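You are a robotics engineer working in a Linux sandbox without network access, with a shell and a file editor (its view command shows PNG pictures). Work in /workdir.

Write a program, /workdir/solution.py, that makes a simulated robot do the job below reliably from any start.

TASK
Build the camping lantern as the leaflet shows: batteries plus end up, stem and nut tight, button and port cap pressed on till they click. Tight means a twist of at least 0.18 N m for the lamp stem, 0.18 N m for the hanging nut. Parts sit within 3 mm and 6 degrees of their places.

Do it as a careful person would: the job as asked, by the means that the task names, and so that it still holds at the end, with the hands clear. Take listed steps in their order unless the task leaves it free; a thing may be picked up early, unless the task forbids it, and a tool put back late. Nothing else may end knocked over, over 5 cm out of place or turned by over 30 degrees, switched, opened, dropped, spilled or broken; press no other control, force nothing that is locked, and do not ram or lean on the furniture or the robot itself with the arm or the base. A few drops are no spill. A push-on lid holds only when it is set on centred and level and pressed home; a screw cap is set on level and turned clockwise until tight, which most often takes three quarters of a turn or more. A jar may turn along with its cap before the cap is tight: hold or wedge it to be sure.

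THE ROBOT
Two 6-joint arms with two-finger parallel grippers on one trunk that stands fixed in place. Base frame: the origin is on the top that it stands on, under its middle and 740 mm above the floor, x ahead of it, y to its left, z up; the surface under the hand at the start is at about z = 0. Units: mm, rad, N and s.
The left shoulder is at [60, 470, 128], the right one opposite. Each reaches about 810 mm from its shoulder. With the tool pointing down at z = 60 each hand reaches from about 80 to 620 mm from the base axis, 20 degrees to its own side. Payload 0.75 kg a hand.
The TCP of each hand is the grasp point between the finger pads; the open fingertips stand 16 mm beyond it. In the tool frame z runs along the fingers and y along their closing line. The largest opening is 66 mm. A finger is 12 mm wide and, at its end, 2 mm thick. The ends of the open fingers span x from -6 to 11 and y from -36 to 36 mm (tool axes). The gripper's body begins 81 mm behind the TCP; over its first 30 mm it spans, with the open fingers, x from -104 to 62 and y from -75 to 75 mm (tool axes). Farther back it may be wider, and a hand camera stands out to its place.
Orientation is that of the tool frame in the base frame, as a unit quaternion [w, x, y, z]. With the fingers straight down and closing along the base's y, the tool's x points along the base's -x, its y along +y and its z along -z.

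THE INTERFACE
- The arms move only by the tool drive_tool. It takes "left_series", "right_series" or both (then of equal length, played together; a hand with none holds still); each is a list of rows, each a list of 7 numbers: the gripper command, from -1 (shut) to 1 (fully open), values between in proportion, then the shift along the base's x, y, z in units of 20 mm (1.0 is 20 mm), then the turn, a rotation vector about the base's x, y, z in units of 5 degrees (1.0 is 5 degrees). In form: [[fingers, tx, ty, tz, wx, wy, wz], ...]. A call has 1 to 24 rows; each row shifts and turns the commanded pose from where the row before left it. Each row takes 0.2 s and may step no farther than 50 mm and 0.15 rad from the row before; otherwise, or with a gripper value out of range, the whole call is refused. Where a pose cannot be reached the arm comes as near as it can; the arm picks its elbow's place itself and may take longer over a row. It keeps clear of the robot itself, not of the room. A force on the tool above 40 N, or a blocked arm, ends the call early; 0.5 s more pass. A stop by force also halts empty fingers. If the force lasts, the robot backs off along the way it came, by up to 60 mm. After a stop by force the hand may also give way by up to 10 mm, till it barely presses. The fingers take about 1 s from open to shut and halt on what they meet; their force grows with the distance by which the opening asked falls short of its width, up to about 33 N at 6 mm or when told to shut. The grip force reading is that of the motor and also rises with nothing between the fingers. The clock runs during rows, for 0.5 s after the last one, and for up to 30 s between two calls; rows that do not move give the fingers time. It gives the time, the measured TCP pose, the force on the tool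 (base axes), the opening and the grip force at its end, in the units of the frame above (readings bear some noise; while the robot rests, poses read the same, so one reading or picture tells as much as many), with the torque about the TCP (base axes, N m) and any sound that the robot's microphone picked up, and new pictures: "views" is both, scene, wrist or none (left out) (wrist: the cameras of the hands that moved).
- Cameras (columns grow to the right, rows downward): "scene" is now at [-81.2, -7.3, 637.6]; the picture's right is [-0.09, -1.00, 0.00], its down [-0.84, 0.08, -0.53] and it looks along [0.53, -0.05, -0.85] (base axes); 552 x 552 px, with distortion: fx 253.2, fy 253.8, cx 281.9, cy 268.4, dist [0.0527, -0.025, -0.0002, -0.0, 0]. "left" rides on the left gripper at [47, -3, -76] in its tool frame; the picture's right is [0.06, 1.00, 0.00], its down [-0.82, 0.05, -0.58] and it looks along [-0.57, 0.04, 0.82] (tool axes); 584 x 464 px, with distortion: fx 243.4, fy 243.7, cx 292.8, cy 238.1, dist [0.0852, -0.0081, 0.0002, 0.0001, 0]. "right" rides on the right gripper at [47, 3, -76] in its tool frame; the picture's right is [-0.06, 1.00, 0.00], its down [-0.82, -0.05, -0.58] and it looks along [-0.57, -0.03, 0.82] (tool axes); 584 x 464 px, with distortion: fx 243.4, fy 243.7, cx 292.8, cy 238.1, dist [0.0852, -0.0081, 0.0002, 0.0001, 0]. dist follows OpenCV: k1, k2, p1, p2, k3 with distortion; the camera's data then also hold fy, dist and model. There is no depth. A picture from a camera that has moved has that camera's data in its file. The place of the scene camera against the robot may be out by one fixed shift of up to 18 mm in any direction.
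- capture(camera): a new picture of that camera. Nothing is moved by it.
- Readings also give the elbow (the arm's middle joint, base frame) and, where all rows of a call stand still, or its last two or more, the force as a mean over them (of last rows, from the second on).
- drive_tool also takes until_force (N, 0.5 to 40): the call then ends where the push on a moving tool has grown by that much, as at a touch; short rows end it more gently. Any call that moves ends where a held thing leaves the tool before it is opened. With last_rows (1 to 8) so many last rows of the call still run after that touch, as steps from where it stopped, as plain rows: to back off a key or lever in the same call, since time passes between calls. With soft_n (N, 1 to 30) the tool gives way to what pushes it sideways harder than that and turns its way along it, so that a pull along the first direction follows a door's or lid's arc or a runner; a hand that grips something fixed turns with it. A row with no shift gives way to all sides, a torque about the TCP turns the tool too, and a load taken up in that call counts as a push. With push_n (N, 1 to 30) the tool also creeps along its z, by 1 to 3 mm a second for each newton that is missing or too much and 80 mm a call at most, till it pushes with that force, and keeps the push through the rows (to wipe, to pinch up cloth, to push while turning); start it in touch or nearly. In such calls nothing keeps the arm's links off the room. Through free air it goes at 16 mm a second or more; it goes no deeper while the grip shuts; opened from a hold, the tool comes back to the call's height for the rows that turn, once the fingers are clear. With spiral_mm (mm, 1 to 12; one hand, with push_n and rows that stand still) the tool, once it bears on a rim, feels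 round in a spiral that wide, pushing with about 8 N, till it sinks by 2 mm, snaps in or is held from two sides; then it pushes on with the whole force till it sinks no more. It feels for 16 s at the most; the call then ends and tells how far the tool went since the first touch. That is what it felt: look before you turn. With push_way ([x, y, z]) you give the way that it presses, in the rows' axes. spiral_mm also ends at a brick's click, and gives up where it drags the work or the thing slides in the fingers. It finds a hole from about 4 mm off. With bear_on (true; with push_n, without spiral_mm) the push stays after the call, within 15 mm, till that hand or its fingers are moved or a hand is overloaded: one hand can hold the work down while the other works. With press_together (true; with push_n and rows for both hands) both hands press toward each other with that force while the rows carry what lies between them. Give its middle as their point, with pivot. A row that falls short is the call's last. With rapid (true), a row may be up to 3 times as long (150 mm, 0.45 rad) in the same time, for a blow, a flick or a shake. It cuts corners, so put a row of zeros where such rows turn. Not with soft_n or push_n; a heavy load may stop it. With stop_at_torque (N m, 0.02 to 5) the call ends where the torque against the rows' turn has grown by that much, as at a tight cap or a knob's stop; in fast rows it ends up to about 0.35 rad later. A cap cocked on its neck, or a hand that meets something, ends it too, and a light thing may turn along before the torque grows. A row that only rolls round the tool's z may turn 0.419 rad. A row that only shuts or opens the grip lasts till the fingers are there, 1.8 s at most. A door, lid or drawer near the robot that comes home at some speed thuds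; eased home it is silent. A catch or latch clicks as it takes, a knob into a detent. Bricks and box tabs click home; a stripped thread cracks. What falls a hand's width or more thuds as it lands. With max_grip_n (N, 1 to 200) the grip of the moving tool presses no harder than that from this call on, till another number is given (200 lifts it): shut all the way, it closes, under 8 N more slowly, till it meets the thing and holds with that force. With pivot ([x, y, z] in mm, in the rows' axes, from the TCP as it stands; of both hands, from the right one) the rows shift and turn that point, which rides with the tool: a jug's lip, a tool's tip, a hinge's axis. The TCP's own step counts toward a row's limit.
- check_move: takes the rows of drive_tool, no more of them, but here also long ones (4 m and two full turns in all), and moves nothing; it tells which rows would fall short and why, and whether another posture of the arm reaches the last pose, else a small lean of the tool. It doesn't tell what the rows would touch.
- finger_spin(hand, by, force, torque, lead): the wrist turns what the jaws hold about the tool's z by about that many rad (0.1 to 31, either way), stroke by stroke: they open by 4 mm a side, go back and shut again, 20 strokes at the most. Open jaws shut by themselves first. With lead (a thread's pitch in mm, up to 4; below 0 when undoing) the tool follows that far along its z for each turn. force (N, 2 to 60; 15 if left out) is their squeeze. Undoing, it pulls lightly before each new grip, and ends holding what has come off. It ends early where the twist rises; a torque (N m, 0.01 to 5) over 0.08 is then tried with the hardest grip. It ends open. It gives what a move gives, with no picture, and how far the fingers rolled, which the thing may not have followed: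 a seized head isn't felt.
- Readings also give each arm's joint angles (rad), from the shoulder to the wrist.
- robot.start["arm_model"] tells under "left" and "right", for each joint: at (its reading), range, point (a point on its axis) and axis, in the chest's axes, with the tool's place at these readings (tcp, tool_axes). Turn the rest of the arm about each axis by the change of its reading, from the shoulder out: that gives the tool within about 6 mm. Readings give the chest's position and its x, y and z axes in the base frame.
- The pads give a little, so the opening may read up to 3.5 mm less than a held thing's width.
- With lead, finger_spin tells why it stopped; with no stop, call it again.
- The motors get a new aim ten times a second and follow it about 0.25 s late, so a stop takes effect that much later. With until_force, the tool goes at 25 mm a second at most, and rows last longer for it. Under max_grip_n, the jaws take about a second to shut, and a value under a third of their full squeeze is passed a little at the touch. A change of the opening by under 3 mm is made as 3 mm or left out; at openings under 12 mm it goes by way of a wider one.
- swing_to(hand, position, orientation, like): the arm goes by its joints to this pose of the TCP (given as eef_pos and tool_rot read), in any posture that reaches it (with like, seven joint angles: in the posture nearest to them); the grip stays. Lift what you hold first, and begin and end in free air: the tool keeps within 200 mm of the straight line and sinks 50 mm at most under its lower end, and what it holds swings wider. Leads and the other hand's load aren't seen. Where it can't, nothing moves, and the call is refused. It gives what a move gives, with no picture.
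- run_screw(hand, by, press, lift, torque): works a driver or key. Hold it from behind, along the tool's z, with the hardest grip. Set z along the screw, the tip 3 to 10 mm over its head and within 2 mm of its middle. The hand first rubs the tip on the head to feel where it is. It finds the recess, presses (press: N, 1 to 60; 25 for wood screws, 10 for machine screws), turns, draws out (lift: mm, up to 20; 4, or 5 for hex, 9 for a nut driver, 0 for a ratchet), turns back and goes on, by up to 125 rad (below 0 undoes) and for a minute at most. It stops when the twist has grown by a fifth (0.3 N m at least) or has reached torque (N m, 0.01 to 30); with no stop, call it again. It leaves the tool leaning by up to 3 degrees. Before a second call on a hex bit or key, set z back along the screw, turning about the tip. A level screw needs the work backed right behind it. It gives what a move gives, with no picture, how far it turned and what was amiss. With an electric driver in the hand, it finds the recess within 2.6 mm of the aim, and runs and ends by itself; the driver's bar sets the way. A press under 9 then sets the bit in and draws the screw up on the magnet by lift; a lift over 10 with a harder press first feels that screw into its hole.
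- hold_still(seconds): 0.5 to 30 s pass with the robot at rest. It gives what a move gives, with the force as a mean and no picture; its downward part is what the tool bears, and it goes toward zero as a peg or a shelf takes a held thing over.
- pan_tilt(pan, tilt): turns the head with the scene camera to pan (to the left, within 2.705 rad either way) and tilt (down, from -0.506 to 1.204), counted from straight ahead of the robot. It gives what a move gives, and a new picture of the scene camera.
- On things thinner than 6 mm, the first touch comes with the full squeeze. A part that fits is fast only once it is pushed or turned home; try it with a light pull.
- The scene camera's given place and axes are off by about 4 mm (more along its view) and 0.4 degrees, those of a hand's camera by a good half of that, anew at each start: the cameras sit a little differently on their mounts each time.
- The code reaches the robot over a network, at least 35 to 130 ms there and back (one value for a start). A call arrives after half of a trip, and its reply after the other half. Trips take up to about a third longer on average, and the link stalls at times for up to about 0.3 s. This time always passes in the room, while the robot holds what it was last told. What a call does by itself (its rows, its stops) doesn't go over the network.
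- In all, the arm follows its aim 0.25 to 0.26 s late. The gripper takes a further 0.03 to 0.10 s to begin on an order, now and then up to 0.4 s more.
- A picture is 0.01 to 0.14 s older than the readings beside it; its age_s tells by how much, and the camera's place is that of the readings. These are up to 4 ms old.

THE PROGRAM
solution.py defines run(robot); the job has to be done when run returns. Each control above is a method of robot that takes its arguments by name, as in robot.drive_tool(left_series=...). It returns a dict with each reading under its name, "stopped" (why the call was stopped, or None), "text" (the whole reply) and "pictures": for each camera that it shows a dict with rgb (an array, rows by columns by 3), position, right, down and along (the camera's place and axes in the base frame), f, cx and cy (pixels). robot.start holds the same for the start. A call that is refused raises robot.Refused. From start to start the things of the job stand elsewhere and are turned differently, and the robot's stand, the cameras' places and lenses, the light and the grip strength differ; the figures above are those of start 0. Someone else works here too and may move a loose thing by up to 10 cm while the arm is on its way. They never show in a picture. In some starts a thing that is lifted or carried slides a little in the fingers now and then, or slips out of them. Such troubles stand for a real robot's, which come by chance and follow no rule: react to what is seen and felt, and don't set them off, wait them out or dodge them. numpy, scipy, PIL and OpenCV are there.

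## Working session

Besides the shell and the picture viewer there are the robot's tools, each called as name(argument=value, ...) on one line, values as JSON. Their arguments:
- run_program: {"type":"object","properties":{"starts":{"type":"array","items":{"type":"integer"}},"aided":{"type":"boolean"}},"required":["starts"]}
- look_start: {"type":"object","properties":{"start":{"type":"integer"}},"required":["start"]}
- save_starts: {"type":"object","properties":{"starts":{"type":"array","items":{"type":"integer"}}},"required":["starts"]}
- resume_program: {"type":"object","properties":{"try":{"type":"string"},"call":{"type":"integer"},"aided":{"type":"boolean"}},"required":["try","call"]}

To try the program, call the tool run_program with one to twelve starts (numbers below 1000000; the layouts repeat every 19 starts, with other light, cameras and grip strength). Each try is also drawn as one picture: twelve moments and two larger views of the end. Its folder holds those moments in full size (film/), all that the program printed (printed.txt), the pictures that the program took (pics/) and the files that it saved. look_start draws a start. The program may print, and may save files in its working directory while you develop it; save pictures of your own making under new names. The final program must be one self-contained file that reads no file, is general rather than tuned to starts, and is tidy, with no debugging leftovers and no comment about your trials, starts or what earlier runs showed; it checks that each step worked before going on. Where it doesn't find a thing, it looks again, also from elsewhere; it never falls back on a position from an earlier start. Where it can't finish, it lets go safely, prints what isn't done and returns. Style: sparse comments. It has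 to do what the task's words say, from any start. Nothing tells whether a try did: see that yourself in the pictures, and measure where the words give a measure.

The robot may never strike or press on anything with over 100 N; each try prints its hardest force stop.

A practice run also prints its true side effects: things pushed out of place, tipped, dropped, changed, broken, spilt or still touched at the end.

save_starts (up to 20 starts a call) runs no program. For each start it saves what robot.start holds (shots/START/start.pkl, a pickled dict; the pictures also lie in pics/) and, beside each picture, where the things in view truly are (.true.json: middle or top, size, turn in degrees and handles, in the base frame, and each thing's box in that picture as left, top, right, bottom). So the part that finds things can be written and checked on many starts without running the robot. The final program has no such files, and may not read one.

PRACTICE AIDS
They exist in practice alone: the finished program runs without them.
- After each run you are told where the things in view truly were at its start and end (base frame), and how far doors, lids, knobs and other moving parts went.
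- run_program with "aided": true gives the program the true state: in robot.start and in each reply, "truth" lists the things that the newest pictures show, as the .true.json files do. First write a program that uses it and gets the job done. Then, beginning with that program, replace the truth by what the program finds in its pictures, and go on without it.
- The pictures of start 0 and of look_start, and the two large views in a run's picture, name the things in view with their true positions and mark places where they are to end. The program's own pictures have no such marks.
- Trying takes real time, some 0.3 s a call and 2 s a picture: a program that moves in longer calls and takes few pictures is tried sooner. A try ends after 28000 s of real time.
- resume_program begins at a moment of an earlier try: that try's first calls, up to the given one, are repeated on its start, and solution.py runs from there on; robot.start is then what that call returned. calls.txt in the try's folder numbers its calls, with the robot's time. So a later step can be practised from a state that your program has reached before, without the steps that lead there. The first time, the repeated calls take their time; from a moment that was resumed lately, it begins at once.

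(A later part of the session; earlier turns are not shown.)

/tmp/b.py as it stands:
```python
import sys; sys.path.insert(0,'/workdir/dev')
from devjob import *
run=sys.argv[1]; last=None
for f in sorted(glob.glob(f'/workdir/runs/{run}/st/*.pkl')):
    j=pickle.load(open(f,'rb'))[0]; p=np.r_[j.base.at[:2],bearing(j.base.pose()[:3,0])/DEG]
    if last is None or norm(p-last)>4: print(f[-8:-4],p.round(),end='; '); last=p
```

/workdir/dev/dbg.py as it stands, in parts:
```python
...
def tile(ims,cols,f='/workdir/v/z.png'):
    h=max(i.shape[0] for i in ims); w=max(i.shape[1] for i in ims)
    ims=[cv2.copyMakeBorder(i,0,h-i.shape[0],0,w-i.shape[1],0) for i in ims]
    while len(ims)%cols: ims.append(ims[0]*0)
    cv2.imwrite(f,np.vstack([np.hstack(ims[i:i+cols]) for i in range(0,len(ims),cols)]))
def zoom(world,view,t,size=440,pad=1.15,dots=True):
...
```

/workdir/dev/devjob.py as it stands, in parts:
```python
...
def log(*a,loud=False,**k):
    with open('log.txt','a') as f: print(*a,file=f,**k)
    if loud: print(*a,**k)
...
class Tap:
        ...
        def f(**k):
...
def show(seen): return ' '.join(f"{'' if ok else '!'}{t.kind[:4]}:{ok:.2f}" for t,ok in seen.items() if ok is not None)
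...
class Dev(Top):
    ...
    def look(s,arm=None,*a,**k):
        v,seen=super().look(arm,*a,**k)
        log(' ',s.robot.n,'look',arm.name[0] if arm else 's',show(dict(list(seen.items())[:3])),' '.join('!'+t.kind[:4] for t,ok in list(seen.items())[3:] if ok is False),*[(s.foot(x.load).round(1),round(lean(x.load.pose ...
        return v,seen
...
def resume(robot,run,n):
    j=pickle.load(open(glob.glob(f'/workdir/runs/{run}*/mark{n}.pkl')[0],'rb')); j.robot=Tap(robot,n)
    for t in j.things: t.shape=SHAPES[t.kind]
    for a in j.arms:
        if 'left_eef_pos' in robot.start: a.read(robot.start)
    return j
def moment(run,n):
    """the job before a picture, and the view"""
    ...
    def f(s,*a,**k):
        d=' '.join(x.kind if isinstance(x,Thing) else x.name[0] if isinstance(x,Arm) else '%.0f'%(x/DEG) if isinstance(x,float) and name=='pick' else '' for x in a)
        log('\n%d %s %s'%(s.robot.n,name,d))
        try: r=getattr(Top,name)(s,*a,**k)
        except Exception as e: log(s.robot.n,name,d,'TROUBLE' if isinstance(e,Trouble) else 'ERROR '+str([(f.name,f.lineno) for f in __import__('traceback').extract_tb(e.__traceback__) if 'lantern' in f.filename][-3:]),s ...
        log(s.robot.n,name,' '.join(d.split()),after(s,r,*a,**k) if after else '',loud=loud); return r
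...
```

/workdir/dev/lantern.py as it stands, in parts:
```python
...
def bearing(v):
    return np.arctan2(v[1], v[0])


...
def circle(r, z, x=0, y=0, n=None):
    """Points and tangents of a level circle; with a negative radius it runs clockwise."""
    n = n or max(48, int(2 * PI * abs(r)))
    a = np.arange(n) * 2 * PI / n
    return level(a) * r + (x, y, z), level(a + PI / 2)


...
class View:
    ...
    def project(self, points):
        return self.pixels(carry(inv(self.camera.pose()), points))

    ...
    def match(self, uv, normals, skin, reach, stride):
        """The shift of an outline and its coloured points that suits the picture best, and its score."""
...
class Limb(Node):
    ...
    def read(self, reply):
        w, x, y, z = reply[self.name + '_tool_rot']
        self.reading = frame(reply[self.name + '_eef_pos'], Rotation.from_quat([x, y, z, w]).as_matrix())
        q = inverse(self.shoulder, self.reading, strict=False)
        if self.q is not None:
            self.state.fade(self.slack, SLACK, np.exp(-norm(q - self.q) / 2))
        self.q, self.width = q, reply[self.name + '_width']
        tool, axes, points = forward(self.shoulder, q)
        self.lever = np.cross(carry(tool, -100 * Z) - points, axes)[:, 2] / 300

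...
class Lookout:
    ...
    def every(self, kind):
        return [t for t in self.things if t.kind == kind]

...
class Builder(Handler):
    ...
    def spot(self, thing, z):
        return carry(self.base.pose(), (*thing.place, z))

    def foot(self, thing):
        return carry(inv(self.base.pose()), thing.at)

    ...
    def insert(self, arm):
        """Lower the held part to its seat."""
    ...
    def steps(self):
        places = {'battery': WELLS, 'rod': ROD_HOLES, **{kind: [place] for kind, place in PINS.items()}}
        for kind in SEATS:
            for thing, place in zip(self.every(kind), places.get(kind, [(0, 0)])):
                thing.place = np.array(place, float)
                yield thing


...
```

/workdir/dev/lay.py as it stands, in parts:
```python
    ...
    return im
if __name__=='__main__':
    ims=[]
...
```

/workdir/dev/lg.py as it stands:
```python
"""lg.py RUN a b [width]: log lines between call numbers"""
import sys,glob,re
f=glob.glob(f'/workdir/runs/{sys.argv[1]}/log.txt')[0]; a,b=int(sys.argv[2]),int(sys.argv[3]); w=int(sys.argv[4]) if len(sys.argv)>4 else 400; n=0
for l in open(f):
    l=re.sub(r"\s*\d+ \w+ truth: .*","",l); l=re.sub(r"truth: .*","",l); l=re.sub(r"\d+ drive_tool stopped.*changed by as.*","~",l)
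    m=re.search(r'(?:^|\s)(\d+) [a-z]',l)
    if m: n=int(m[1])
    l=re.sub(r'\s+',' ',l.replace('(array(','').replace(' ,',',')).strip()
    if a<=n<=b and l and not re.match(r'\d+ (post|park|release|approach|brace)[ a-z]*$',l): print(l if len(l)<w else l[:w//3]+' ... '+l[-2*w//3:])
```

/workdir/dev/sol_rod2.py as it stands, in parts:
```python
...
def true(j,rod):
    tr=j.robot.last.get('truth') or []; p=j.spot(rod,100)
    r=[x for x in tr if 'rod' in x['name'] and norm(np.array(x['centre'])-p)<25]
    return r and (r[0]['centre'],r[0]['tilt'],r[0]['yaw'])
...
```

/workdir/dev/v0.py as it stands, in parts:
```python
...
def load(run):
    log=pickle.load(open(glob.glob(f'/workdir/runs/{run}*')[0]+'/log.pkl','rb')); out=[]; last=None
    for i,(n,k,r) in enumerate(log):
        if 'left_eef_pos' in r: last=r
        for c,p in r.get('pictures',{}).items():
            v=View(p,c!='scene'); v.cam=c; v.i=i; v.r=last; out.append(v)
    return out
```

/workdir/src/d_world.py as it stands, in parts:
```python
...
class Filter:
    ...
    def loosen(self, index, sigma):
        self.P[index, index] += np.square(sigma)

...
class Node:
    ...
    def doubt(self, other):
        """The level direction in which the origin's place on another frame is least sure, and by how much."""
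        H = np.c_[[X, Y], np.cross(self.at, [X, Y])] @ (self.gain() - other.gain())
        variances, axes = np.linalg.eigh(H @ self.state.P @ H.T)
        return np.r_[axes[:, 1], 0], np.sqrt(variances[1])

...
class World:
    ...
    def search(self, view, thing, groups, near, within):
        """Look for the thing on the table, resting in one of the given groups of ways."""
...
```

```bash
cd /workdir/dev; cat see.py; for s in 119 120; do n=$(grep -a "pick . reflector.* w" ../runs/045_start$s/log.txt | cut -d' ' -f1); m=$(grep -a "install nut" ../runs/045_start$s/log.txt | head -1| cut -d' ' -f1); echo == $s; python lg.py 045_start$s $n $m 900 | grep -av "look s\|survey" | cut -c1-900; done
```

```text
"""see.py RUN [kind] n n n : overlays after the look"""
from devjob import *
cv2.imwrite('/workdir/v/z.png',np.zeros((8,8,3),np.uint8)); run=sys.argv[1]; a=sys.argv[2:]; kind=None; dots=True; ims=[]
for n in a:
    if n=='raw': dots=False; continue
    if n=='dots': dots=True; continue
    if n=='all': kind=None; continue
    if not n.isdigit(): kind=n; continue
    j,arm=moment(run,int(n)); v,seen=j.look(arm)
    if kind:
        k,*pad=kind.split(':'); t=min(j.every(k),key=lambda t:min(norm(t.middle-x.at) for x in j.arms) if t.known else 1e9)
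        im=zoom(j.world,v,t,size=340,pad=float(pad[0]) if pad else 1.5,dots=dots)
    else: im=overlay(j.world,v,1 if len(a)>2 else 2,flip=bool(arm),mask=False,things=None if dots else [Thing(Filter(),'cap')])
    cv2.putText(im,n,(4,16),0,.55,(0,255,255),2); ims.append(im)
tile(ims,min(len(ims),4 if kind else 2))
== 119
1190 look r refl:0.77 [264.7, 96.2, 52.6]), 1.1, 0.7722063, 28.9)
1190 pick r reflector 45 20 w28.9
1194 look r [ -4.5, 6.5, 247.7]), 0.6, 0.66660804, 28.9)
1195 look l cove:0.78 stem:0.68 [ -5.9, 8., 248.4]), 1.0, 0.77570647, 28.9)
(-2.8 3.8 232.9 F9) 1197 look r [ -2.8, 3.8, 232.8]), 0.9, 0.70700306, 28.9)
1198 look l cove:0.76 stem:0.61 !seal [ -1.8, 4.1, 232.5]), 1.3, 0.7963583, 28.9)
(-0.1 1.0 231.0 F10)(-0.5 -0.3 229.5 F10)(-0.8 -0.6 228.0 F10)(-0.2 -1.0 227.2 F10)(0.3 -0.7 224.5 F9)(-0.1 -0.1 222.9 F8)(-0.1 -0.1 222.9 F10)(0.6 0.3 219.7 F8)(0.8 0.8 209.6 F7)(0.4 0.6 195.6 F6)(0.1 0.4 188.6 F6)(0.4 0.3 188.3 F6)(0.5 0.3 185.8 F7)(0.4 0.5 185.1 F6)(0.3 0.4 183.2 F6)(0.5 0.5 181.2 F6)(0.4 0.1 178.4 F6)(0.4 0.5 177.0 F4)(0.4 0.4 174.9 F4)(0.3 0.5 172.9 F5)(0.2 0.5 172.6 F4)(0.2 0.5 171.9 F6)(0.4 0.5 172.0 F6)(0.3 0.5 172.0 F8)(0.4 0.4 171.9 F-1)(0.4 0.4 171.9 F2)(0.3 0.5 171.8 F10)~
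1230 confirm r reflector
1231 look r stem:0.57
1232 look l cove:0.77
1233 confirm r reflector [ 0.8 -0.1 170.7] tilt 0.2
1233 install reflector [ 0.8 -0.1 170.7] tilt 0.2
1233 install hood
1233 detour l 57
1239 pick r hood 61 30
1241 look r hood:0.74
1243 look r hood:0.69
1246 look r hood:0.74
1251 look r hood:0.78 [465.3, 70.5, 52. ]), 1.0, 0.78102213, 40.0)
1251 pick r hood 61 30 w40.0
1256 look r hood:0.89 [ -0.4, 5.8, 244.6]), 1.3, 0.88753456, 39.9)
1257 look l hood:0.91 cove:0.57 [ 0.7, 8., 245.2]), 1.0, 0.90667355, 39.9)
(-0.8 3.3 229.4 F8)(0.1 0.2 225.0 F8) 1260 look r hood:0.86 [ 0.1, 0.2, 224.9]), 1.4, 0.8600842, 39.9)
1261 look l hood:0.86 cove:0.81 [ 0.4, 0.6, 224.6]), 1.1, 0.8618439, 39.9)
(0.2 0.2 223.0 F7)(-0.0 -0.0 222.3 F4)(-0.1 0.7 219.5 F7)(0.8 -0.1 217.3 F6)(-0.0 0.9 216.8 F6)(0.4 0.6 213.2 F6)(0.5 -1.0 211.7 F1)(-0.5 -0.3 209.2 F6)(0.3 0.7 198.8 F6)(1.1 1.1 193.7 F5)(1.5 1.1 190.3 F4)(1.3 1.0 189.0 F-1)(1.4 0.9 187.7 F5)(0.9 1.0 187.3 F5)(0.5 1.5 183.2 F7)(1.1 1.3 182.7 F-3)(0.6 1.2 181.2 F5)(1.2 1.3 177.3 F5)(1.1 1.2 175.7 F5)(1.0 1.2 172.0 F7)(1.0 1.2 172.0 F-1)(0.9 1.3 172.0 F6)(0.8 1.3 172.1 F8)(0.7 1.3 172.2 F7)(0.6 1.4 172.2 F8)~
1291 confirm r hood
1292 look r hood:0.76 !stem
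1293 look l hood:0.85 cove:0.83
1294 confirm r hood [ 0.2 0.6 171.2] tilt 0.1
1294 install hood [ 0.2 0.6 171.2] tilt 0.1
1294 install nut
== 120
1189 look r refl:0.88 hood:0.92 [-383.6, -91., 59. ]), 0.6, 0.8767796, 26.8)
1189 pick r reflector 23 -10 w26.8
1194 look r [ -1., -1.8, 246.2]), 1.1, 0.8876541, 26.8)
1195 look l !seal !nut [ -3., -5.9, 238.4]), 2.2, 0.68012315, 26.8)
(1.7 -3.5 231.6 F8) 1197 look r [ 1.7, -3.4, 231.7]), 1.7, 0.8862212, 26.8)
1198 look l !cove:0.00 !seal !nut [ 1.9, -4.1, 231.1]), 1.6, 0.7020913, 26.8)
(0.9 -0.9 226.3 F8)(0.6 0.2 224.2 F7)(0.9 -0.4 223.1 F7)(-0.6 0.4 220.8 F7)(0.0 0.3 217.0 F9)~(-0.0 0.3 216.9 F4)(-1.0 0.8 217.0 F-1)(-1.0 0.8 217.0 F2)(-1.0 0.7 217.0 F9)~ 1210 drive_tool stopped: stopped in row 4 (right hand): it sank and bears again, or is held fro the right tool went since the first touch: [4.2, -2.1, -53.8]
1214 confirm r reflector
1215 look r !base:0.00 stem:0.75
1216 look l !cove:0.00 !stem !seal !nut
1217 confirm r reflector [ -2.8 -1.1 163. ] tilt 0.4
1217 install reflector [ -2.8 -1.1 163. ] tilt 0.4
1217 install hood
1222 pick r hood 6 10
1224 look r hood:0.74
1226 look r hood:0.73
1230 look r hood:0.72
1239 look r hood:0.81 [-360., -433.5, 51.5]), 0.8, 0.8085412, 42.8)
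1239 pick r hood 6 10 w42.8
1244 look r hood:0.81 [ 3.3, -2.7, 248.2]), 0.4, 0.8075239, 42.8)
1245 look l base:0.57 hood:0.95 !cove:0.00 !stem !refl !seal [ 1.7, -3.8, 250.4]), 0.4, 0.9463633, 42.8)
(0.2 -0.7 238.2 F10)(0.6 -0.7 225.6 F8)(-0.1 -1.0 223.6 F9) 1249 look r hood:0.81 [ -0.1, -1., 223.6]), 0.8, 0.8104952, 42.8)
1250 look l base:0.55 hood:0.90 !cove:0.00 !refl !seal [ 0.1, -0.6, 223.6]), 0.9, 0.89586085, 42.8)
(-0.5 0.5 222.1 F8)(-0.2 1.6 220.9 F6)(-0.5 0.1 219.2 F6)(-0.0 -0.8 217.1 F8)(-0.2 -0.7 214.7 F7)(0.2 0.2 213.0 F5)(0.5 0.6 211.4 F7)(0.2 -0.1 208.2 F7)(0.7 -0.3 203.0 F6)(1.0 -0.2 203.1 F15)~(-1.7 0.2 202.1 F-8)(-0.2 -0.1 202.4 F5)(-0.1 -0.1 202.4 F-3)(-0.0 0.0 202.4 F6)~ 1270 drive_tool stopped: stopped in row 4 (right hand): it sank and bears again, or is held fro the right tool went since the first touch: [-0.9, 2.0, -27.1]
(-0.7 2.4 172.8 F6)(-0.3 2.4 172.8 F6)(0.5 2.1 172.8 F8)(0.2 2.2 172.7 F9)(-0.2 2.1 172.6 F6)~
1280 confirm r hood
1281 look r hood:0.75
1282 look l base:0.72 hood:0.90 cove:0.73
1283 confirm r hood [ 0.3 0.2 172.5] tilt 0.2
1283 install hood [ 0.3 0.2 172.5] tilt 0.2
1283 install nut
```

```bash
cd /workdir/dev; cat > rods.py <<'E'
"""rods.py RUN n n .. : nominal rod axes over the pictures"""
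from devjob import *
def pic(run,n,size=380):
    j,arm=moment(run,int(n)); v,seen=j.look(arm); list(j.steps())
    c=v.project(j.base.at[None]+110*Z)[0]; r=95*v.f[0]/norm(j.base.at+110*Z-v.camera.at); s=size/2/r
    sg=-1 if arm else 1
    M=np.array([[s*sg,0,size/2-s*sg*c[0]],[0,s*sg,size/2-s*sg*c[1]]]); im=cv2.warpAffine(np.ascontiguousarray(v.rgb[...,::-1]).astype(np.uint8),M,(size,size),flags=cv2.INTER_CUBIC)
    for k,rod in enumerate(j.every('rod')):
        for p in v.project(np.array([j.spot(rod,z) for z in range(40,181,14)])): cv2.circle(im,tuple(np.int32(M@[*p,1])),1,[(255,0,255),(0,0,255),(255,0,0),(0,255,255)][k],-1)
    cv2.putText(im,str(n),(4,16),0,.55,(0,255,255),2); return im
if __name__=='__main__':
    tile([pic(sys.argv[1],n) for n in sys.argv[2:]],4)
E
python lg.py 045_start119 1150 1521 | grep -a "look [lr]\|sway" | cut -c1-11 | tr '\n' ' '; python rods.py 045_start119 1195 1232 1261 1293
```

```text
1151 look l sway [6.8 1 1157 look l sway [ 0.4  1161 look l sway [-0.8  1170 look l sway [-1.2  1176 look l sway [ 0. - sway [0. 0. sway [-0.4  sway [-0.4  1181 look r 1183 look r 1186 look r 1190 look r 1194 look r 1195 look l (-2.8 3.8 2 1198 look l 1231 look r 1232 look l 1241 look r 1243 look r 1246 look r 1251 look r 1256 look r 1257 look l (-0.8 3.3 2 1261 look l 1292 look r 1293 look l 1301 look r 1303 look r 1305 look r 1308 look r 1312 look r 1317 look r 1318 look l (-1.1 0.5 2 1322 look l ~ 1332 look 1333 look l (-1.7 2.8 2 1337 look l ~ 1350 look 1351 look l 1352 look r 1353 look l ~ 1363 look 1364 look l 1365 look r 1366 look l 1371 look r 1372 look l 1380 look l 1381 look r [-154.6 -0. [143.0 0.03 [143.2 0.04 [142.6 0.08 [143.0 0.03 [142.7 0.07 [-33.9 0.05 [-34.0 0.02 
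```

View /workdir/v/z.png

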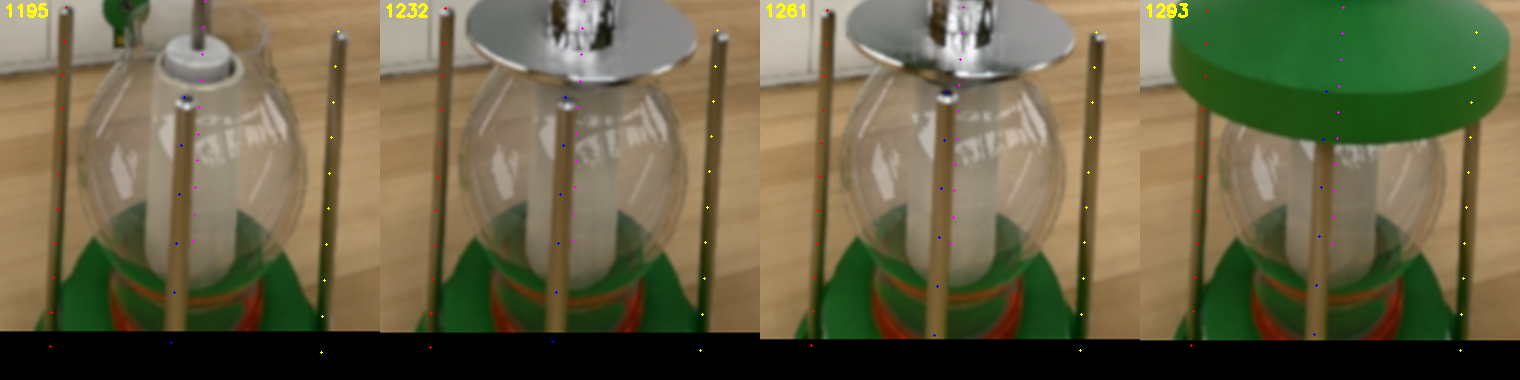

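```bash
cd /workdir/dev; python lg.py 045_start119 1308 1385 700 | grep -av "look s\|survey" | cut -c1-700; python /tmp/b.py 045_start119; python rods.py 045_start119 1237 1299 1381 1521
```

```text
1308 look r nut:0.61
1312 look r nut:0.72 [369.9, -96.5, 75.5]), 90.9, 0.7196299, 31.9)
1312 pick r nut -91 -10 w31.9
1317 look r !hood:0.00 [ -1.8, -3.6, 246.7]), 1.1, 0.60769486, 31.9)
1318 look l base:0.93 hood:0.84 !cove:0.00 !nut [ -1.9, -3.6, 246.7]), 1.1, False, 31.9)
(-1.1 0.5 238.7 F4)(-0.5 -0.5 234.0 F4) 1321 look r !hood:0.00 [ -0., -1.2, 237. ]), 0.2, 0.70957893, 31.9)
1322 look l base:0.93 hood:0.84 !cove:0.00 !nut [ -0.1, -1.1, 237. ]), 0.2, False, 31.9)
(-0.1 0.4 235.8 F5)(-0.5 0.8 235.7 F5)(-0.4 0.9 235.6 F4)(-0.4 0.8 235.6 F7)(-0.2 0.8 235.6 F8)~ 1329 drive_tool the right tool went since the first touch: [0.3, 4.5, -0.4]
~ 1332 look r !hood:0.00 [ -4.7, 9.9, 245. ]), 0.7, 0.68892777, 31.8)
1333 look l hood:0.83 !cove:0.00 !nut [ -4., 9.2, 245. ]), 0.8, False, 31.8)
(-1.7 2.8 240.2 F-3)(-0.9 1.8 236.3 F-1) 1336 look r !hood:0.00 [ -2.1, 0.8, 234.6]), 0.2, 0.6913803, 31.8)
1337 look l base:0.90 hood:0.84 !cove:0.00 !nut [ -2.1, 1., 234.6]), 0.2, False, 31.8)
(-1.2 -1.4 232.1 F-3)(-1.2 -1.2 232.2 F-1)(-1.1 -1.7 229.1 F-1)(-0.6 -1.9 227.8 F-4)(-1.2 -1.4 227.7 F0)(-1.3 -1.4 227.6 F1)(-1.1 -1.3 227.6 F0)(-0.7 -1.5 227.7 F2)~ 1347 drive_tool the right tool went since the first touch: [0.3, 4.9, 0.4]
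~ 1350 look r !hood:0.00 !stem [ -6.3, 3.5, 228.3]), 0.8, 0.71217054, 31.9)
1351 look l base:0.94 !hood:0.00 !cove:0.00 !nut [ -6.5, -0.6, 228.3]), 0.8, False, 31.9)
1352 look r !hood:0.00 !stem [ -6.6, -0.7, 228.3]), 0.9, 0.7028976, 31.9)
1353 look l base:0.94 !hood:0.00 !cove:0.00 !nut [ -6.5, -0.8, 228.3]), 0.9, False, 31.9)
(0.6 -0.5 227.1 F-12)(-1.0 -0.1 226.6 F-9)(-0.2 -0.4 226.5 F-8)(0.0 -0.4 226.6 F-6)(-0.1 -0.4 226.3 F-7)~ 1360 drive_tool the right tool went since the first touch: [2.5, 3.6, -0.5]
~ 1363 look r !hood:0.00 [ -6.7, 14.9, 223.1]), 0.4, 0.607546, 31.4)
1364 look l !base:0.00 !hood:0.00 cove:0.50 !seal [ -0.6, 15.5, 221.2]), 0.6, 0.470892, 31.4)
1365 look r !hood:0.00 [ -1.3, 15.5, 221.2]), 0.8, 0.6094566, 31.4)
1366 look l !base:0.00 !hood:0.00 cove:0.49 !seal !nut [ -1., 15.5, 221.2]), 0.8, False, 31.4)
1367 drive_tool stopped: stopped in row 3 (right hand): the held thing left the tool; the comma
1370 confirm r nut
1371 look r
1372 look l base:0.89 hood:0.83 cove:0.48
1373 confirm r nut [ 0. 0.5 217.9] tilt 0.3
1373 detour r 69
1380 look l hood:0.83
1381 look r hood:0.91
0007 [0. 0. 0.]; 0010 [415.  34. -93.]; 0024 [407.  29. -93.]; 0077 [258.  41. -94.]; 0080 [297.  41. -74.]; 0101 [245.  41. -75.]; 1352 [251.  43. -76.]; 1364 [243.  38. -77.]; 1365 [242.  42. -76.]; 1372 [255.  42. -79.]; 
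```

View /workdir/v/z.png

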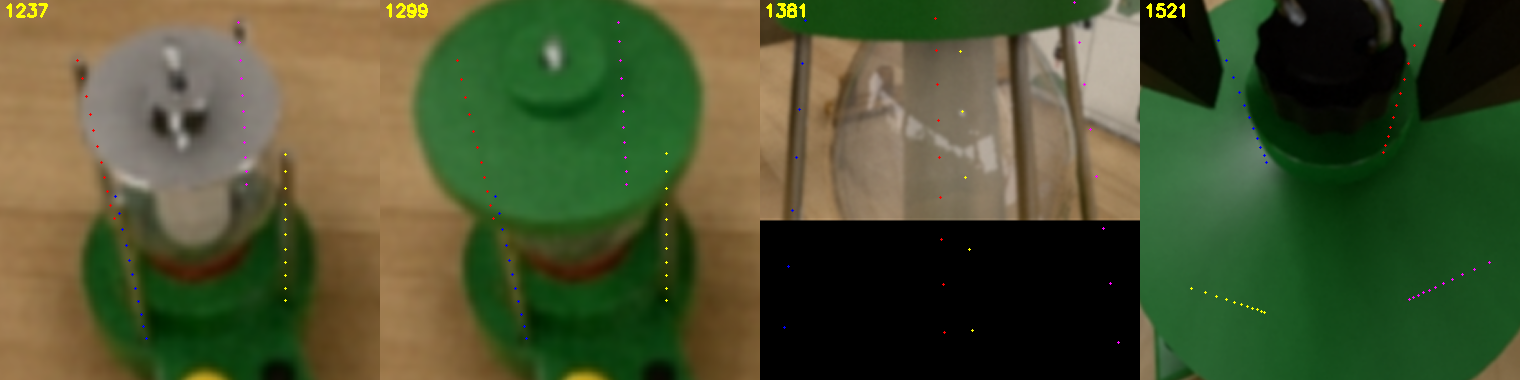

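```bash
cd /workdir/dev; python see.py 045_start119 nut:2 1308 1312 1317 1318 raw 1308 1312 1317 1318; ls ../start0/pics; python - <<'E'
import json,glob
d=json.load(open(glob.glob('/workdir/shots/0/pics/*scene*.true.json')[0]))
print(type(d), d.keys() if isinstance(d,dict) else '')
t=d if isinstance(d,list) else list(d.values())[-1]
print(str(d)[:900])
E
```

```text
000_left.json
000_left.png
000_right.json
000_right.png
000_scene.json
000_scene.png
<class 'dict'> dict_keys(['time_s', 'things'])
{'time_s': 0.0, 'things': [{'name': 'lantern base', 'centre': [345.0, -82.0, 50.0], 'size': [128.0, 168.0, 100.0], 'yaw': -79.0, 'tilt': 0, 'foot_top_z': [0.0, 100.0], 'box': [268, 229, 313, 284]}, {'name': 'large battery', 'centre': [230.0, 55.0, 25.0], 'size': [26.0, 26.0, 50.0], 'yaw': -58.0, 'tilt': 0, 'foot_top_z': [0.0, 51.0], 'box': [240, 284, 252, 300]}, {'name': 'guard rod', 'centre': [188.0, 276.0, 88.0], 'size': [6.0, 6.0, 160.0], 'yaw': -85.0, 'tilt': 0, 'foot_top_z': [8.0, 168.0], 'box': [131, 286, 160, 313]}, {'name': 'large battery', 'centre': [482.0, -76.0, 25.0], 'size': [26.0, 26.0, 50.0], 'yaw': 81.0, 'tilt': 0, 'foot_top_z': [0.0, 51.0], 'box': [281, 212, 290, 229]}, {'name': 'guard rod', 'centre': [230.0, 280.0, 88.0], 'size': [6.0, 6.0, 160.0], 'yaw': -85.0, 'tilt': 0, 'foot_top_z': [8.0, 168.0], 'box': [135, 268, 162, 298]}, {'name': 'large battery', 'centre': [442
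```

View /workdir/v/z.png

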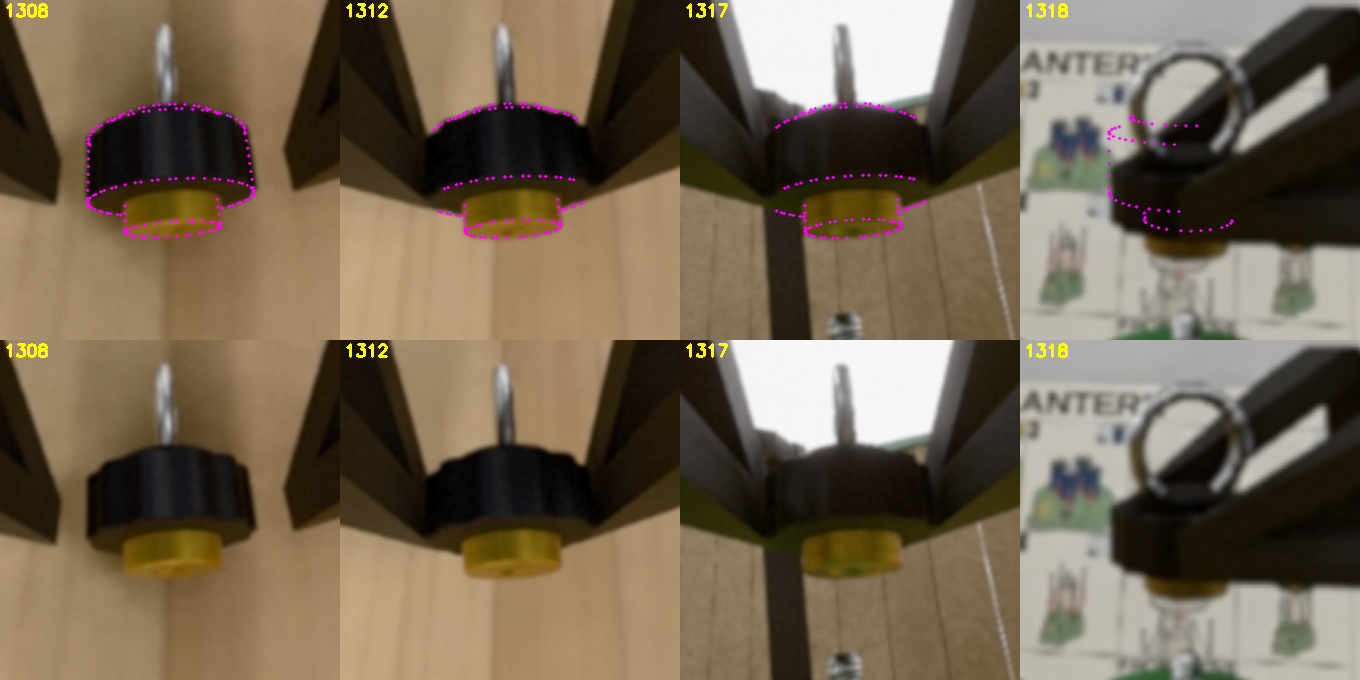

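View /workdir/start0/pics/000_scene.png

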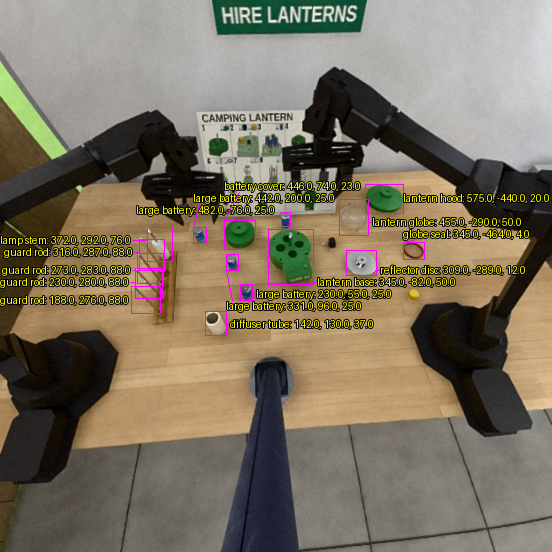

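```bash
cd /workdir/dev; cat > /tmp/y3.py <<'E'
import sys,glob,re,collections
rej=collections.defaultdict(list); spi=collections.defaultdict(list)
for r in sorted(glob.glob('/workdir/runs/%s_*'%sys.argv[1])):
    s=r.split('start')[-1]; kind=hand=None
    for l in open(r+'/log.txt',errors='ignore'):
        if m:=re.match(r'(\d+) pick (\w) (\w+) \S+ (\S+) w',l): kind,hand,p=m[3],m[2],m[4]
        if re.match(r'\d+ (confirm|balance)',l): kind=None
        if kind and (m:=re.search(r'(\d+) look ([lr]) .*False',l)): rej[kind].append(s+':'+m[1]+'h'*(m[2]==hand))
        if kind and (m:=re.search(r'(\d+) drive_tool.*first touch: (.*)',l)): spi[kind].append(s+':'+m[1]+'p'+p+m[2].replace(' ',''))
for d in rej,spi:
    for k,v in d.items(): print(k,*v)
    print()
E
python /tmp/y3.py 045; python /tmp/y3.py 041 | grep "^refl\|^hood\|^nut"
```

```text
globe 114:736 114:753 115:625 115:630 116:706 116:722 117:729 117:744 118:658 118:673 119:715 119:731 120:662 120:678 121:736 121:752 121:773 121:777 121:798 121:804 121:824 121:831 121:849h 121:850 121:860h 121:861 121:870h 121:871 121:887h 121:888 121:891h 121:892 121:917 121:925 122:697 122:713 122:732 122:736 122:758 122:764 123:686 123:702 124:744 124:759 125:664 125:680
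button 115:47 115:51
cap 115:99
stem 118:424 120:429 120:433 123:461 125:450
rod 118:1089 118:1095 118:1098
nut 119:1318 119:1322 119:1333 119:1337 119:1351 119:1353 119:1366
reflector 124:1253h

battery 114:360p20[0.1,1.0,-1.3] 114:362p20[-1.6,-1.7,-1.3] 124:434p50[1.3,-0.6,-1.7]
globe 114:771p40[-1.4,-1.7,-9.8] 119:752p40[0.3,-0.4,-7.8] 121:769p40[-0.4,0.7,-1.4] 121:794p40[-0.2,-2.1,-1.5] 121:820p40[1.7,4.0,-3.6] 121:847p40[4.3,8.1,-5.5] 121:884p40[3.0,-0.6,-62.1] 121:913p40[-0.9,-1.6,-1.2] 122:728p20[-0.4,0.1,-2.6] 122:754p20[0.4,-1.5,-3.3] 122:783p20[-0.4,-2.4,-9.8] 124:778p40[-0.2,0.9,-8.9]
reflector 114:1307p20[-0.2,-1.6,-0.5] 120:1210p-10[4.2,-2.1,-53.8] 124:1244p40[4.2,1.2,-16.6] 124:1251p40[1.9,0.6,-8.5] 124:1262p40[0.1,-0.3,-2.1]
nut 116:1450p-30[0.4,-0.9,-5.4] 119:1329p-10[0.3,4.5,-0.4] 119:1347p-10[0.3,4.9,0.4] 119:1360p-10[2.5,3.6,-0.5] 124:1365p0[-0.5,-0.3,-5.2]
stem 118:433p0[7.5,1.8,-1.1] 123:474p0[7.9,5.8,-0.5] 125:457p0[-0.7,5.4,-7.6]
hood 120:1270p10[-0.9,2.0,-27.1]

reflector 35:1105 35:1108 58:1090 58:1094
hood 47:1222h
nut 47:1224h 58:1233 58:1235
reflector 35:1119p20[-0.1,0.3,-28.3] 56:1040p20[-0.6,0.1,0.0]
hood 38:1252p30[0.9,1.9,-0.9] 41:1295p20[-0.9,0.7,-2.1] 41:1300p20[-0.4,0.1,-1.1] 41:1302p20[-0.5,-0.1,-0.6] 50:1085p30[5.1,-3.8,-1.5] 58:1182p20[2.1,-3.8,-2.7] 58:1188p20[8.0,-1.0,-0.5] 58:1190p20[4.4,-0.5,0.2] 59:1186p10[-2.3,-1.3,-2.7]
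nut 41:1355p-30[0.3,0.3,-0.4]
```

```bash
cd /workdir/dev; cat > held.py <<'E'
"""held.py [pad] RUN:n .. : the held thing after the look"""
from devjob import *
a=sys.argv[1:]; pad=float(a.pop(0)); ims=[]
for x in a:
    r,s,n=x.split(':'); j,arm=moment(f'{r}_start{s}',int(n)); t=next(x.load for x in j.arms if x.load); list(j.steps()); f=j.foot(t); v,seen=j.look(arm,j.base)
    print(x,t.kind,show(seen),'moved',(j.foot(t)-f).round(1))
    im=zoom(j.world,v,t,size=340,pad=pad,dots=True); cv2.putText(im,x,(4,16),0,.55,(0,255,255),2); ims.append(im)
tile(ims,min(len(ims),4))
E
python held.py 1.5 045:118:424 045:123:461 045:125:450 045:120:429 045:115:47 045:120:1195 045:124:1231 041:35:1105
```

```text
045:118:424 stem base:0.72 cove:0.77 !stem:0.00 nut:0.60 butt:0.95 cap:0.92 moved [ 0. -0. -0.]
045:123:461 stem base:0.76 cove:0.67 !stem:0.00 rod:0.74 rod:0.76 rod:0.58 diff:0.61 nut:0.52 butt:0.98 cap:0.92 moved [-0.   0.  -0.2]
045:125:450 stem base:0.70 cove:0.73 !stem:0.00 butt:0.80 cap:0.73 moved [-0.1 -0.1 -0. ]
045:120:429 stem base:0.60 cove:0.70 !stem:0.00 diff:0.67 butt:0.82 cap:0.97 moved [-0.1  0.  -0. ]
045:115:47 button base:0.56 !refl:0.00 !batt:0.00 !butt:0.00 !cap:0.00 moved [ 0. -0. -0.]
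045:120:1195 reflector stem:0.79 refl:0.68 !seal:0.00 !nut:0.00 moved [-2.  -4.1 -7.8]
045:124:1231 reflector stem:0.96 refl:0.80 moved [-0.4 -0.   0.2]
041:35:1105 reflector stem:0.97 refl:0.67 moved [ 0.3 -0.5 -1.2]
```

View /workdir/v/z.png

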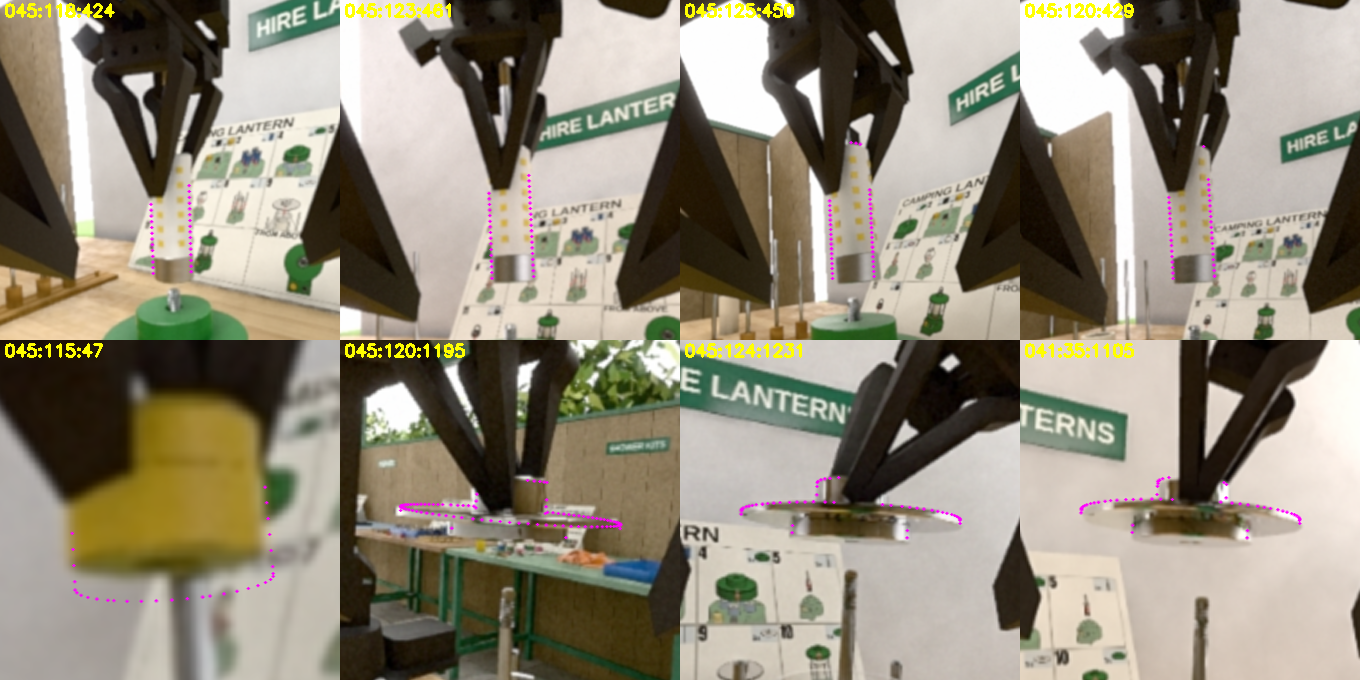

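```bash
cd /workdir/dev; cat > /tmp/y4.py <<'E'
import sys; sys.path.insert(0,'/workdir/dev')
from devjob import *
import re
for kind in sys.argv[2:]:
  for r in sorted(glob.glob('/workdir/runs/%s_*'%sys.argv[1])):
    run=os.path.basename(r); on=0; ns=[]
    for l in open(r+'/log.txt',errors='ignore'):
        if m:=re.match(r'(\d+) pick (\w) (\w+) \S+ (\S+) w',l):
            on=m[3]==kind
            if on: ns=[]
        if on and (m:=re.search(r'(\d+) look ([lr]) ',l)): ns.append(int(m[1]))
    o=[]
    for n in ns[:4]:
        j,arm=moment(run,n); v,seen=j.look(arm,j.base); t=j.one(kind)
        o.append(''.join((k.kind[:2] if ok else k.kind[:2].upper()) for k,ok in seen.items() if ok is not None and (k is t or j.base in (k,k.parent))))
    a,d=t.doubt(j.one('stem')); e=v.camera.at-t.at; h=t.parent.camera.at-t.at
    print(run[-3:],kind,'doubt %.2f %.2f'%(d,t.doubt(j.base)[1]),'dir %.0f'%(bearing(a)/DEG%180),'helper az %.0f el %.0f d %.0f'%(bearing(e)/DEG,np.arcsin(e[2]/norm(e))/DEG,norm(e)),'holder az %.0f el %.0f'%(bearing(h)/DEG,np.arcsin(h[2]/norm(h))/DEG),*o)
E
python /tmp/y4.py 045 reflector hood nut
```

```text
114 reflector doubt 1.85 1.84 dir 156 helper az 155 el -2 d 201 holder az -110 el 53 re streSEca re streca
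115 reflector doubt 0.50 0.50 dir 27 helper az -148 el -2 d 197 holder az 115 el 58 barebu stre bacore stre
116 reflector doubt 0.45 0.45 dir 30 helper az 45 el -2 d 193 holder az -87 el 67 bacoreca strebu bacoreca strebu
117 reflector doubt 1.69 1.69 dir 148 helper az 149 el -3 d 198 holder az 71 el 82 re stre re stre
118 reflector doubt 0.51 0.51 dir 149 helper az 145 el -3 d 197 holder az -121 el 58 bacorebu stre bacorebu stre
119 reflector doubt 1.42 1.41 dir 156 helper az 155 el 8 d 190 holder az -108 el 52 re costrese re costreSE
120 reflector doubt 1.48 1.48 dir 43 helper az 44 el 7 d 184 holder az 104 el 74 re streSE re COstreSE
121 reflector doubt 1.40 1.40 dir 136 helper az 134 el 9 d 187 holder az -115 el 33 re bastre re bastre
122 reflector doubt 0.52 0.52 dir 141 helper az 126 el -1 d 195 holder az -125 el 68 barebuca stre barebuca stre
123 reflector doubt 1.65 1.65 dir 155 helper az 155 el -2 d 197 holder az -120 el 34 re stre re stre
124 reflector doubt 1.22 1.21 dir 154 helper az 154 el -3 d 196 holder az -101 el 35 re stre re stre
125 reflector doubt 1.00 1.00 dir 134 helper az 133 el 7 d 187 holder az -125 el 50 re costrese re costrese
114 hood doubt 0.91 0.92 dir 155 helper az 155 el 0 d 195 holder az -109 el 50 ho hostreca ho hostreca
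115 hood doubt 1.14 1.14 dir 148 helper az 148 el -13 d 206 holder az -102 el 56 ho hostre ho hostre
116 hood doubt 0.73 0.73 dir 148 helper az 144 el 10 d 228 holder az -103 el 63 ho bahocostrese ho bahocorese
117 hood doubt 0.78 0.79 dir 150 helper az 149 el -1 d 197 holder az -114 el 56 ho hocostre ho hocostre
118 hood doubt 0.78 0.78 dir 146 helper az 147 el -2 d 196 holder az -107 el 64 ho hocostrese ho hocostre
119 hood doubt 0.72 0.72 dir 164 helper az 153 el 8 d 187 holder az -108 el 49 ho hocostrese ho hocorese
120 hood doubt 1.21 1.21 dir 149 helper az 144 el 10 d 223 holder az -103 el 63 ho bahoCOSTRESEca ho bahoCORESEca
121 hood doubt 0.73 0.73 dir 162 helper az 153 el 8 d 184 holder az -101 el 47 ho hostrese ho horese
122 hood doubt 0.69 0.69 dir 146 helper az 145 el 11 d 226 holder az -107 el 64 ho bahocostrese ho bahocorese
123 hood doubt 0.83 0.83 dir 155 helper az 154 el -1 d 197 holder az -120 el 48 ho hostre ho hostre
124 hood doubt 0.80 0.80 dir 159 helper az 154 el -1 d 196 holder az -114 el 49 ho hocostre ho hocostre
125 hood doubt 0.76 0.76 dir 153 helper az 151 el -2 d 197 holder az -108 el 56 ho hocostre ho hocostre
114 nut doubt 0.37 0.38 dir 105 helper az 153 el -5 d 168 holder az -80 el 12 hoSTnu hostnu hostnu hostnu
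115 nut doubt 0.42 0.42 dir 107 helper az 47 el 7 d 185 holder az -72 el 12 hostnu hostsenu hostnu hostsenu
116 nut doubt 0.42 0.42 dir 107 helper az 44 el 8 d 185 holder az -72 el 10 hostnu bahostnubu hostnu bahostnubu
117 nut doubt 0.44 0.45 dir 94 helper az 49 el 7 d 187 holder az -82 el 11 hostnu bahocostnu hoSTnu bahocostnu
118 nut doubt 0.40 0.41 dir 102 helper az 46 el 7 d 184 holder az -76 el 11 hostnu bahostnubu hostnu bahostnubu
119 nut doubt 1.25 1.25 dir 105 helper az 173 el 17 d 175 holder az -75 el -10 HOstnu bahoCOstseNU HOstnu bahoCOstseNU
120 nut doubt 0.38 0.38 dir 40 helper az 104 el 8 d 183 holder az -144 el 3 hostnu HOCOstnubuca hostnu hoCOstnubuca
121 nut doubt 0.35 0.36 dir 39 helper az 114 el 8 d 187 holder az -144 el 10 hostnu bahocostsenuca hostnu bahocostsenuca
122 nut doubt 0.31 0.32 dir 42 helper az 125 el 7 d 188 holder az -136 el -20 hoSTnu hostsenu hoSTnu hostsenu
123 nut doubt 0.34 0.34 dir 115 helper az 174 el 17 d 178 holder az -74 el -11 hostnu bahocostsenu HOstnu bahocostsenu
124 nut doubt 0.37 0.37 dir 111 helper az 55 el 7 d 184 holder az -54 el -19 hostnu HOstnubuca hoSTnu hostnubuca
125 nut doubt 0.38 0.38 dir 99 helper az 52 el 2 d 160 holder az -77 el 9 hostnu hostnubu hostnu hostnubu
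```

```bash
cd /workdir/dev; cat > /tmp/y5.py <<'E'
import sys; sys.path.insert(0,'/workdir/dev')
from devjob import *
import re
def replay(run,ns,prep=None):
    j,_=moment(run,ns[0]); list(j.steps()); prep and prep(j); out=[]
    for n in ns:
        k,arm=moment(run,n); j.robot=k.robot
        for a,b in zip(j.arms,k.arms):
            q=Rotation.from_matrix(b.reading[:3,:3]).as_quat(); a.read({a.name+'_tool_rot':q[[3,0,1,2]],a.name+'_eef_pos':b.reading[:3,3],a.name+'_width':b.width})
        a=j.arms[arm.name=='right']
        if a.load: j.world.state.loosen(j.base.index,.7*JOSTLE)
        v,seen=j.look(a,j.base); t=next(x.load for x in j.arms if x.load)
        out.append(''.join((k.kind[:2] if ok else k.kind[:2].upper()) for k,ok in seen.items() if ok is not None and (k is t or j.base in (k,k.parent))))
    return j,t,out
if __name__=='__main__':
 kind=sys.argv[2]
 for r in sorted(glob.glob('/workdir/runs/%s_*'%sys.argv[1])):
    run=os.path.basename(r); on=0; ns=[]
    for l in open(r+'/log.txt',errors='ignore'):
        if m:=re.match(r'(\d+) pick (\w) (\w+) \S+ (\S+) w',l):
            on=m[3]==kind
            if on: ns=[]
        if on and (m:=re.search(r'(\d+) look ([lr]) ',l)): ns.append(int(m[1]))
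    for f in (0,3):
        j,t,o=replay(run,ns[:4],lambda j:j.world.state.loosen(j.one(kind).parent.slack,f*SLACK))
        print(run[-3:],f,j.foot(t).round(1),*o,end=' | ')
    print()
E
python /tmp/y5.py 045 nut
```

```text
114 0 [  0.9   0.4 235.3] hoSTnu hostnu hostnu hostnu | 114 3 [  0.9   0.3 235.4] hoSTnu hostnu hostnu hostnu | 
115 0 [  0.4   1.5 233.9] hostnu hostsenu hostnu hoSTsenu | 115 3 [  0.4   1.6 233.7] hostnu hostsenu hostnu hostsenu | 
116 0 [ -0.8   0.1 235.4] hostnu bahostnubu hostnu bahostnubu | 116 3 [ -0.8   0.1 235.3] hostnu bahostnubu hostnu bahostnubu | 
117 0 [  0.2   0.6 232. ] hostnu bahocostnu hoSTnu bahocostnu | 117 3 [  0.4   0.5 231.9] hostnu bahocostnu hoSTnu bahocostnu | 
118 0 [ -0.3   1.9 236.4] hostnu bahostnubu hostnu bahostnubu | 118 3 [ -0.4   1.9 236.2] hoSTnu bahostnubu hostnu bahostnubu | 
119 0 [  0.1  -0.8 237. ] HOstnu bahoCOstseNU HOstnu bahoCOstseNU | 119 3 [  2.3   6.6 225.2] HOnu bahoCOstsenu hoSTnu bahoCOstsenu | 
120 0 [  1.4   0.3 234.2] hostnu HOstnubuca hostnu hoCOstnubuca | 120 3 [  1.4   0.2 234.2] hostnu HOCOstnubuca hostnu hoCOstnubuca | 
121 0 [  0.6   0.5 234.6] hostnu bahocostsenuca hostnu bahocostsenuca | 121 3 [  0.7   0.4 234.7] hostnu bahocostsenuca hostnu bahocostsenuca | 
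122 0 [  1.   -1.7 235.1] hoSTnu hostSEnu hoSTnu hostsenu | 122 3 [  0.4  -2.1 235. ] hoSTnu HOstsenu hoSTnu hostsenu | 
123 0 [  0.9   0.8 235.9] hostnu bahocostsenu HOstnu bahocostsenu | 123 3 [  1.    0.8 235.9] hostnu bahocostsenu HOstnu bahocostsenu | 
124 0 [ -3.    4.  236.3] hoSTnu HOstnubuca hostnu hostsenubuca | 124 3 [ -4.1   2.9 236.5] hoSTnu HOstnubuca hostnu hostsenubuca | 
125 0 [ -0.1  -1.  234.8] hostnu hostnubu hostnu hostnubu | 125 3 [ -0.   -1.  234.8] hoSTnu hostnubu hostnu hostnubu | 
```

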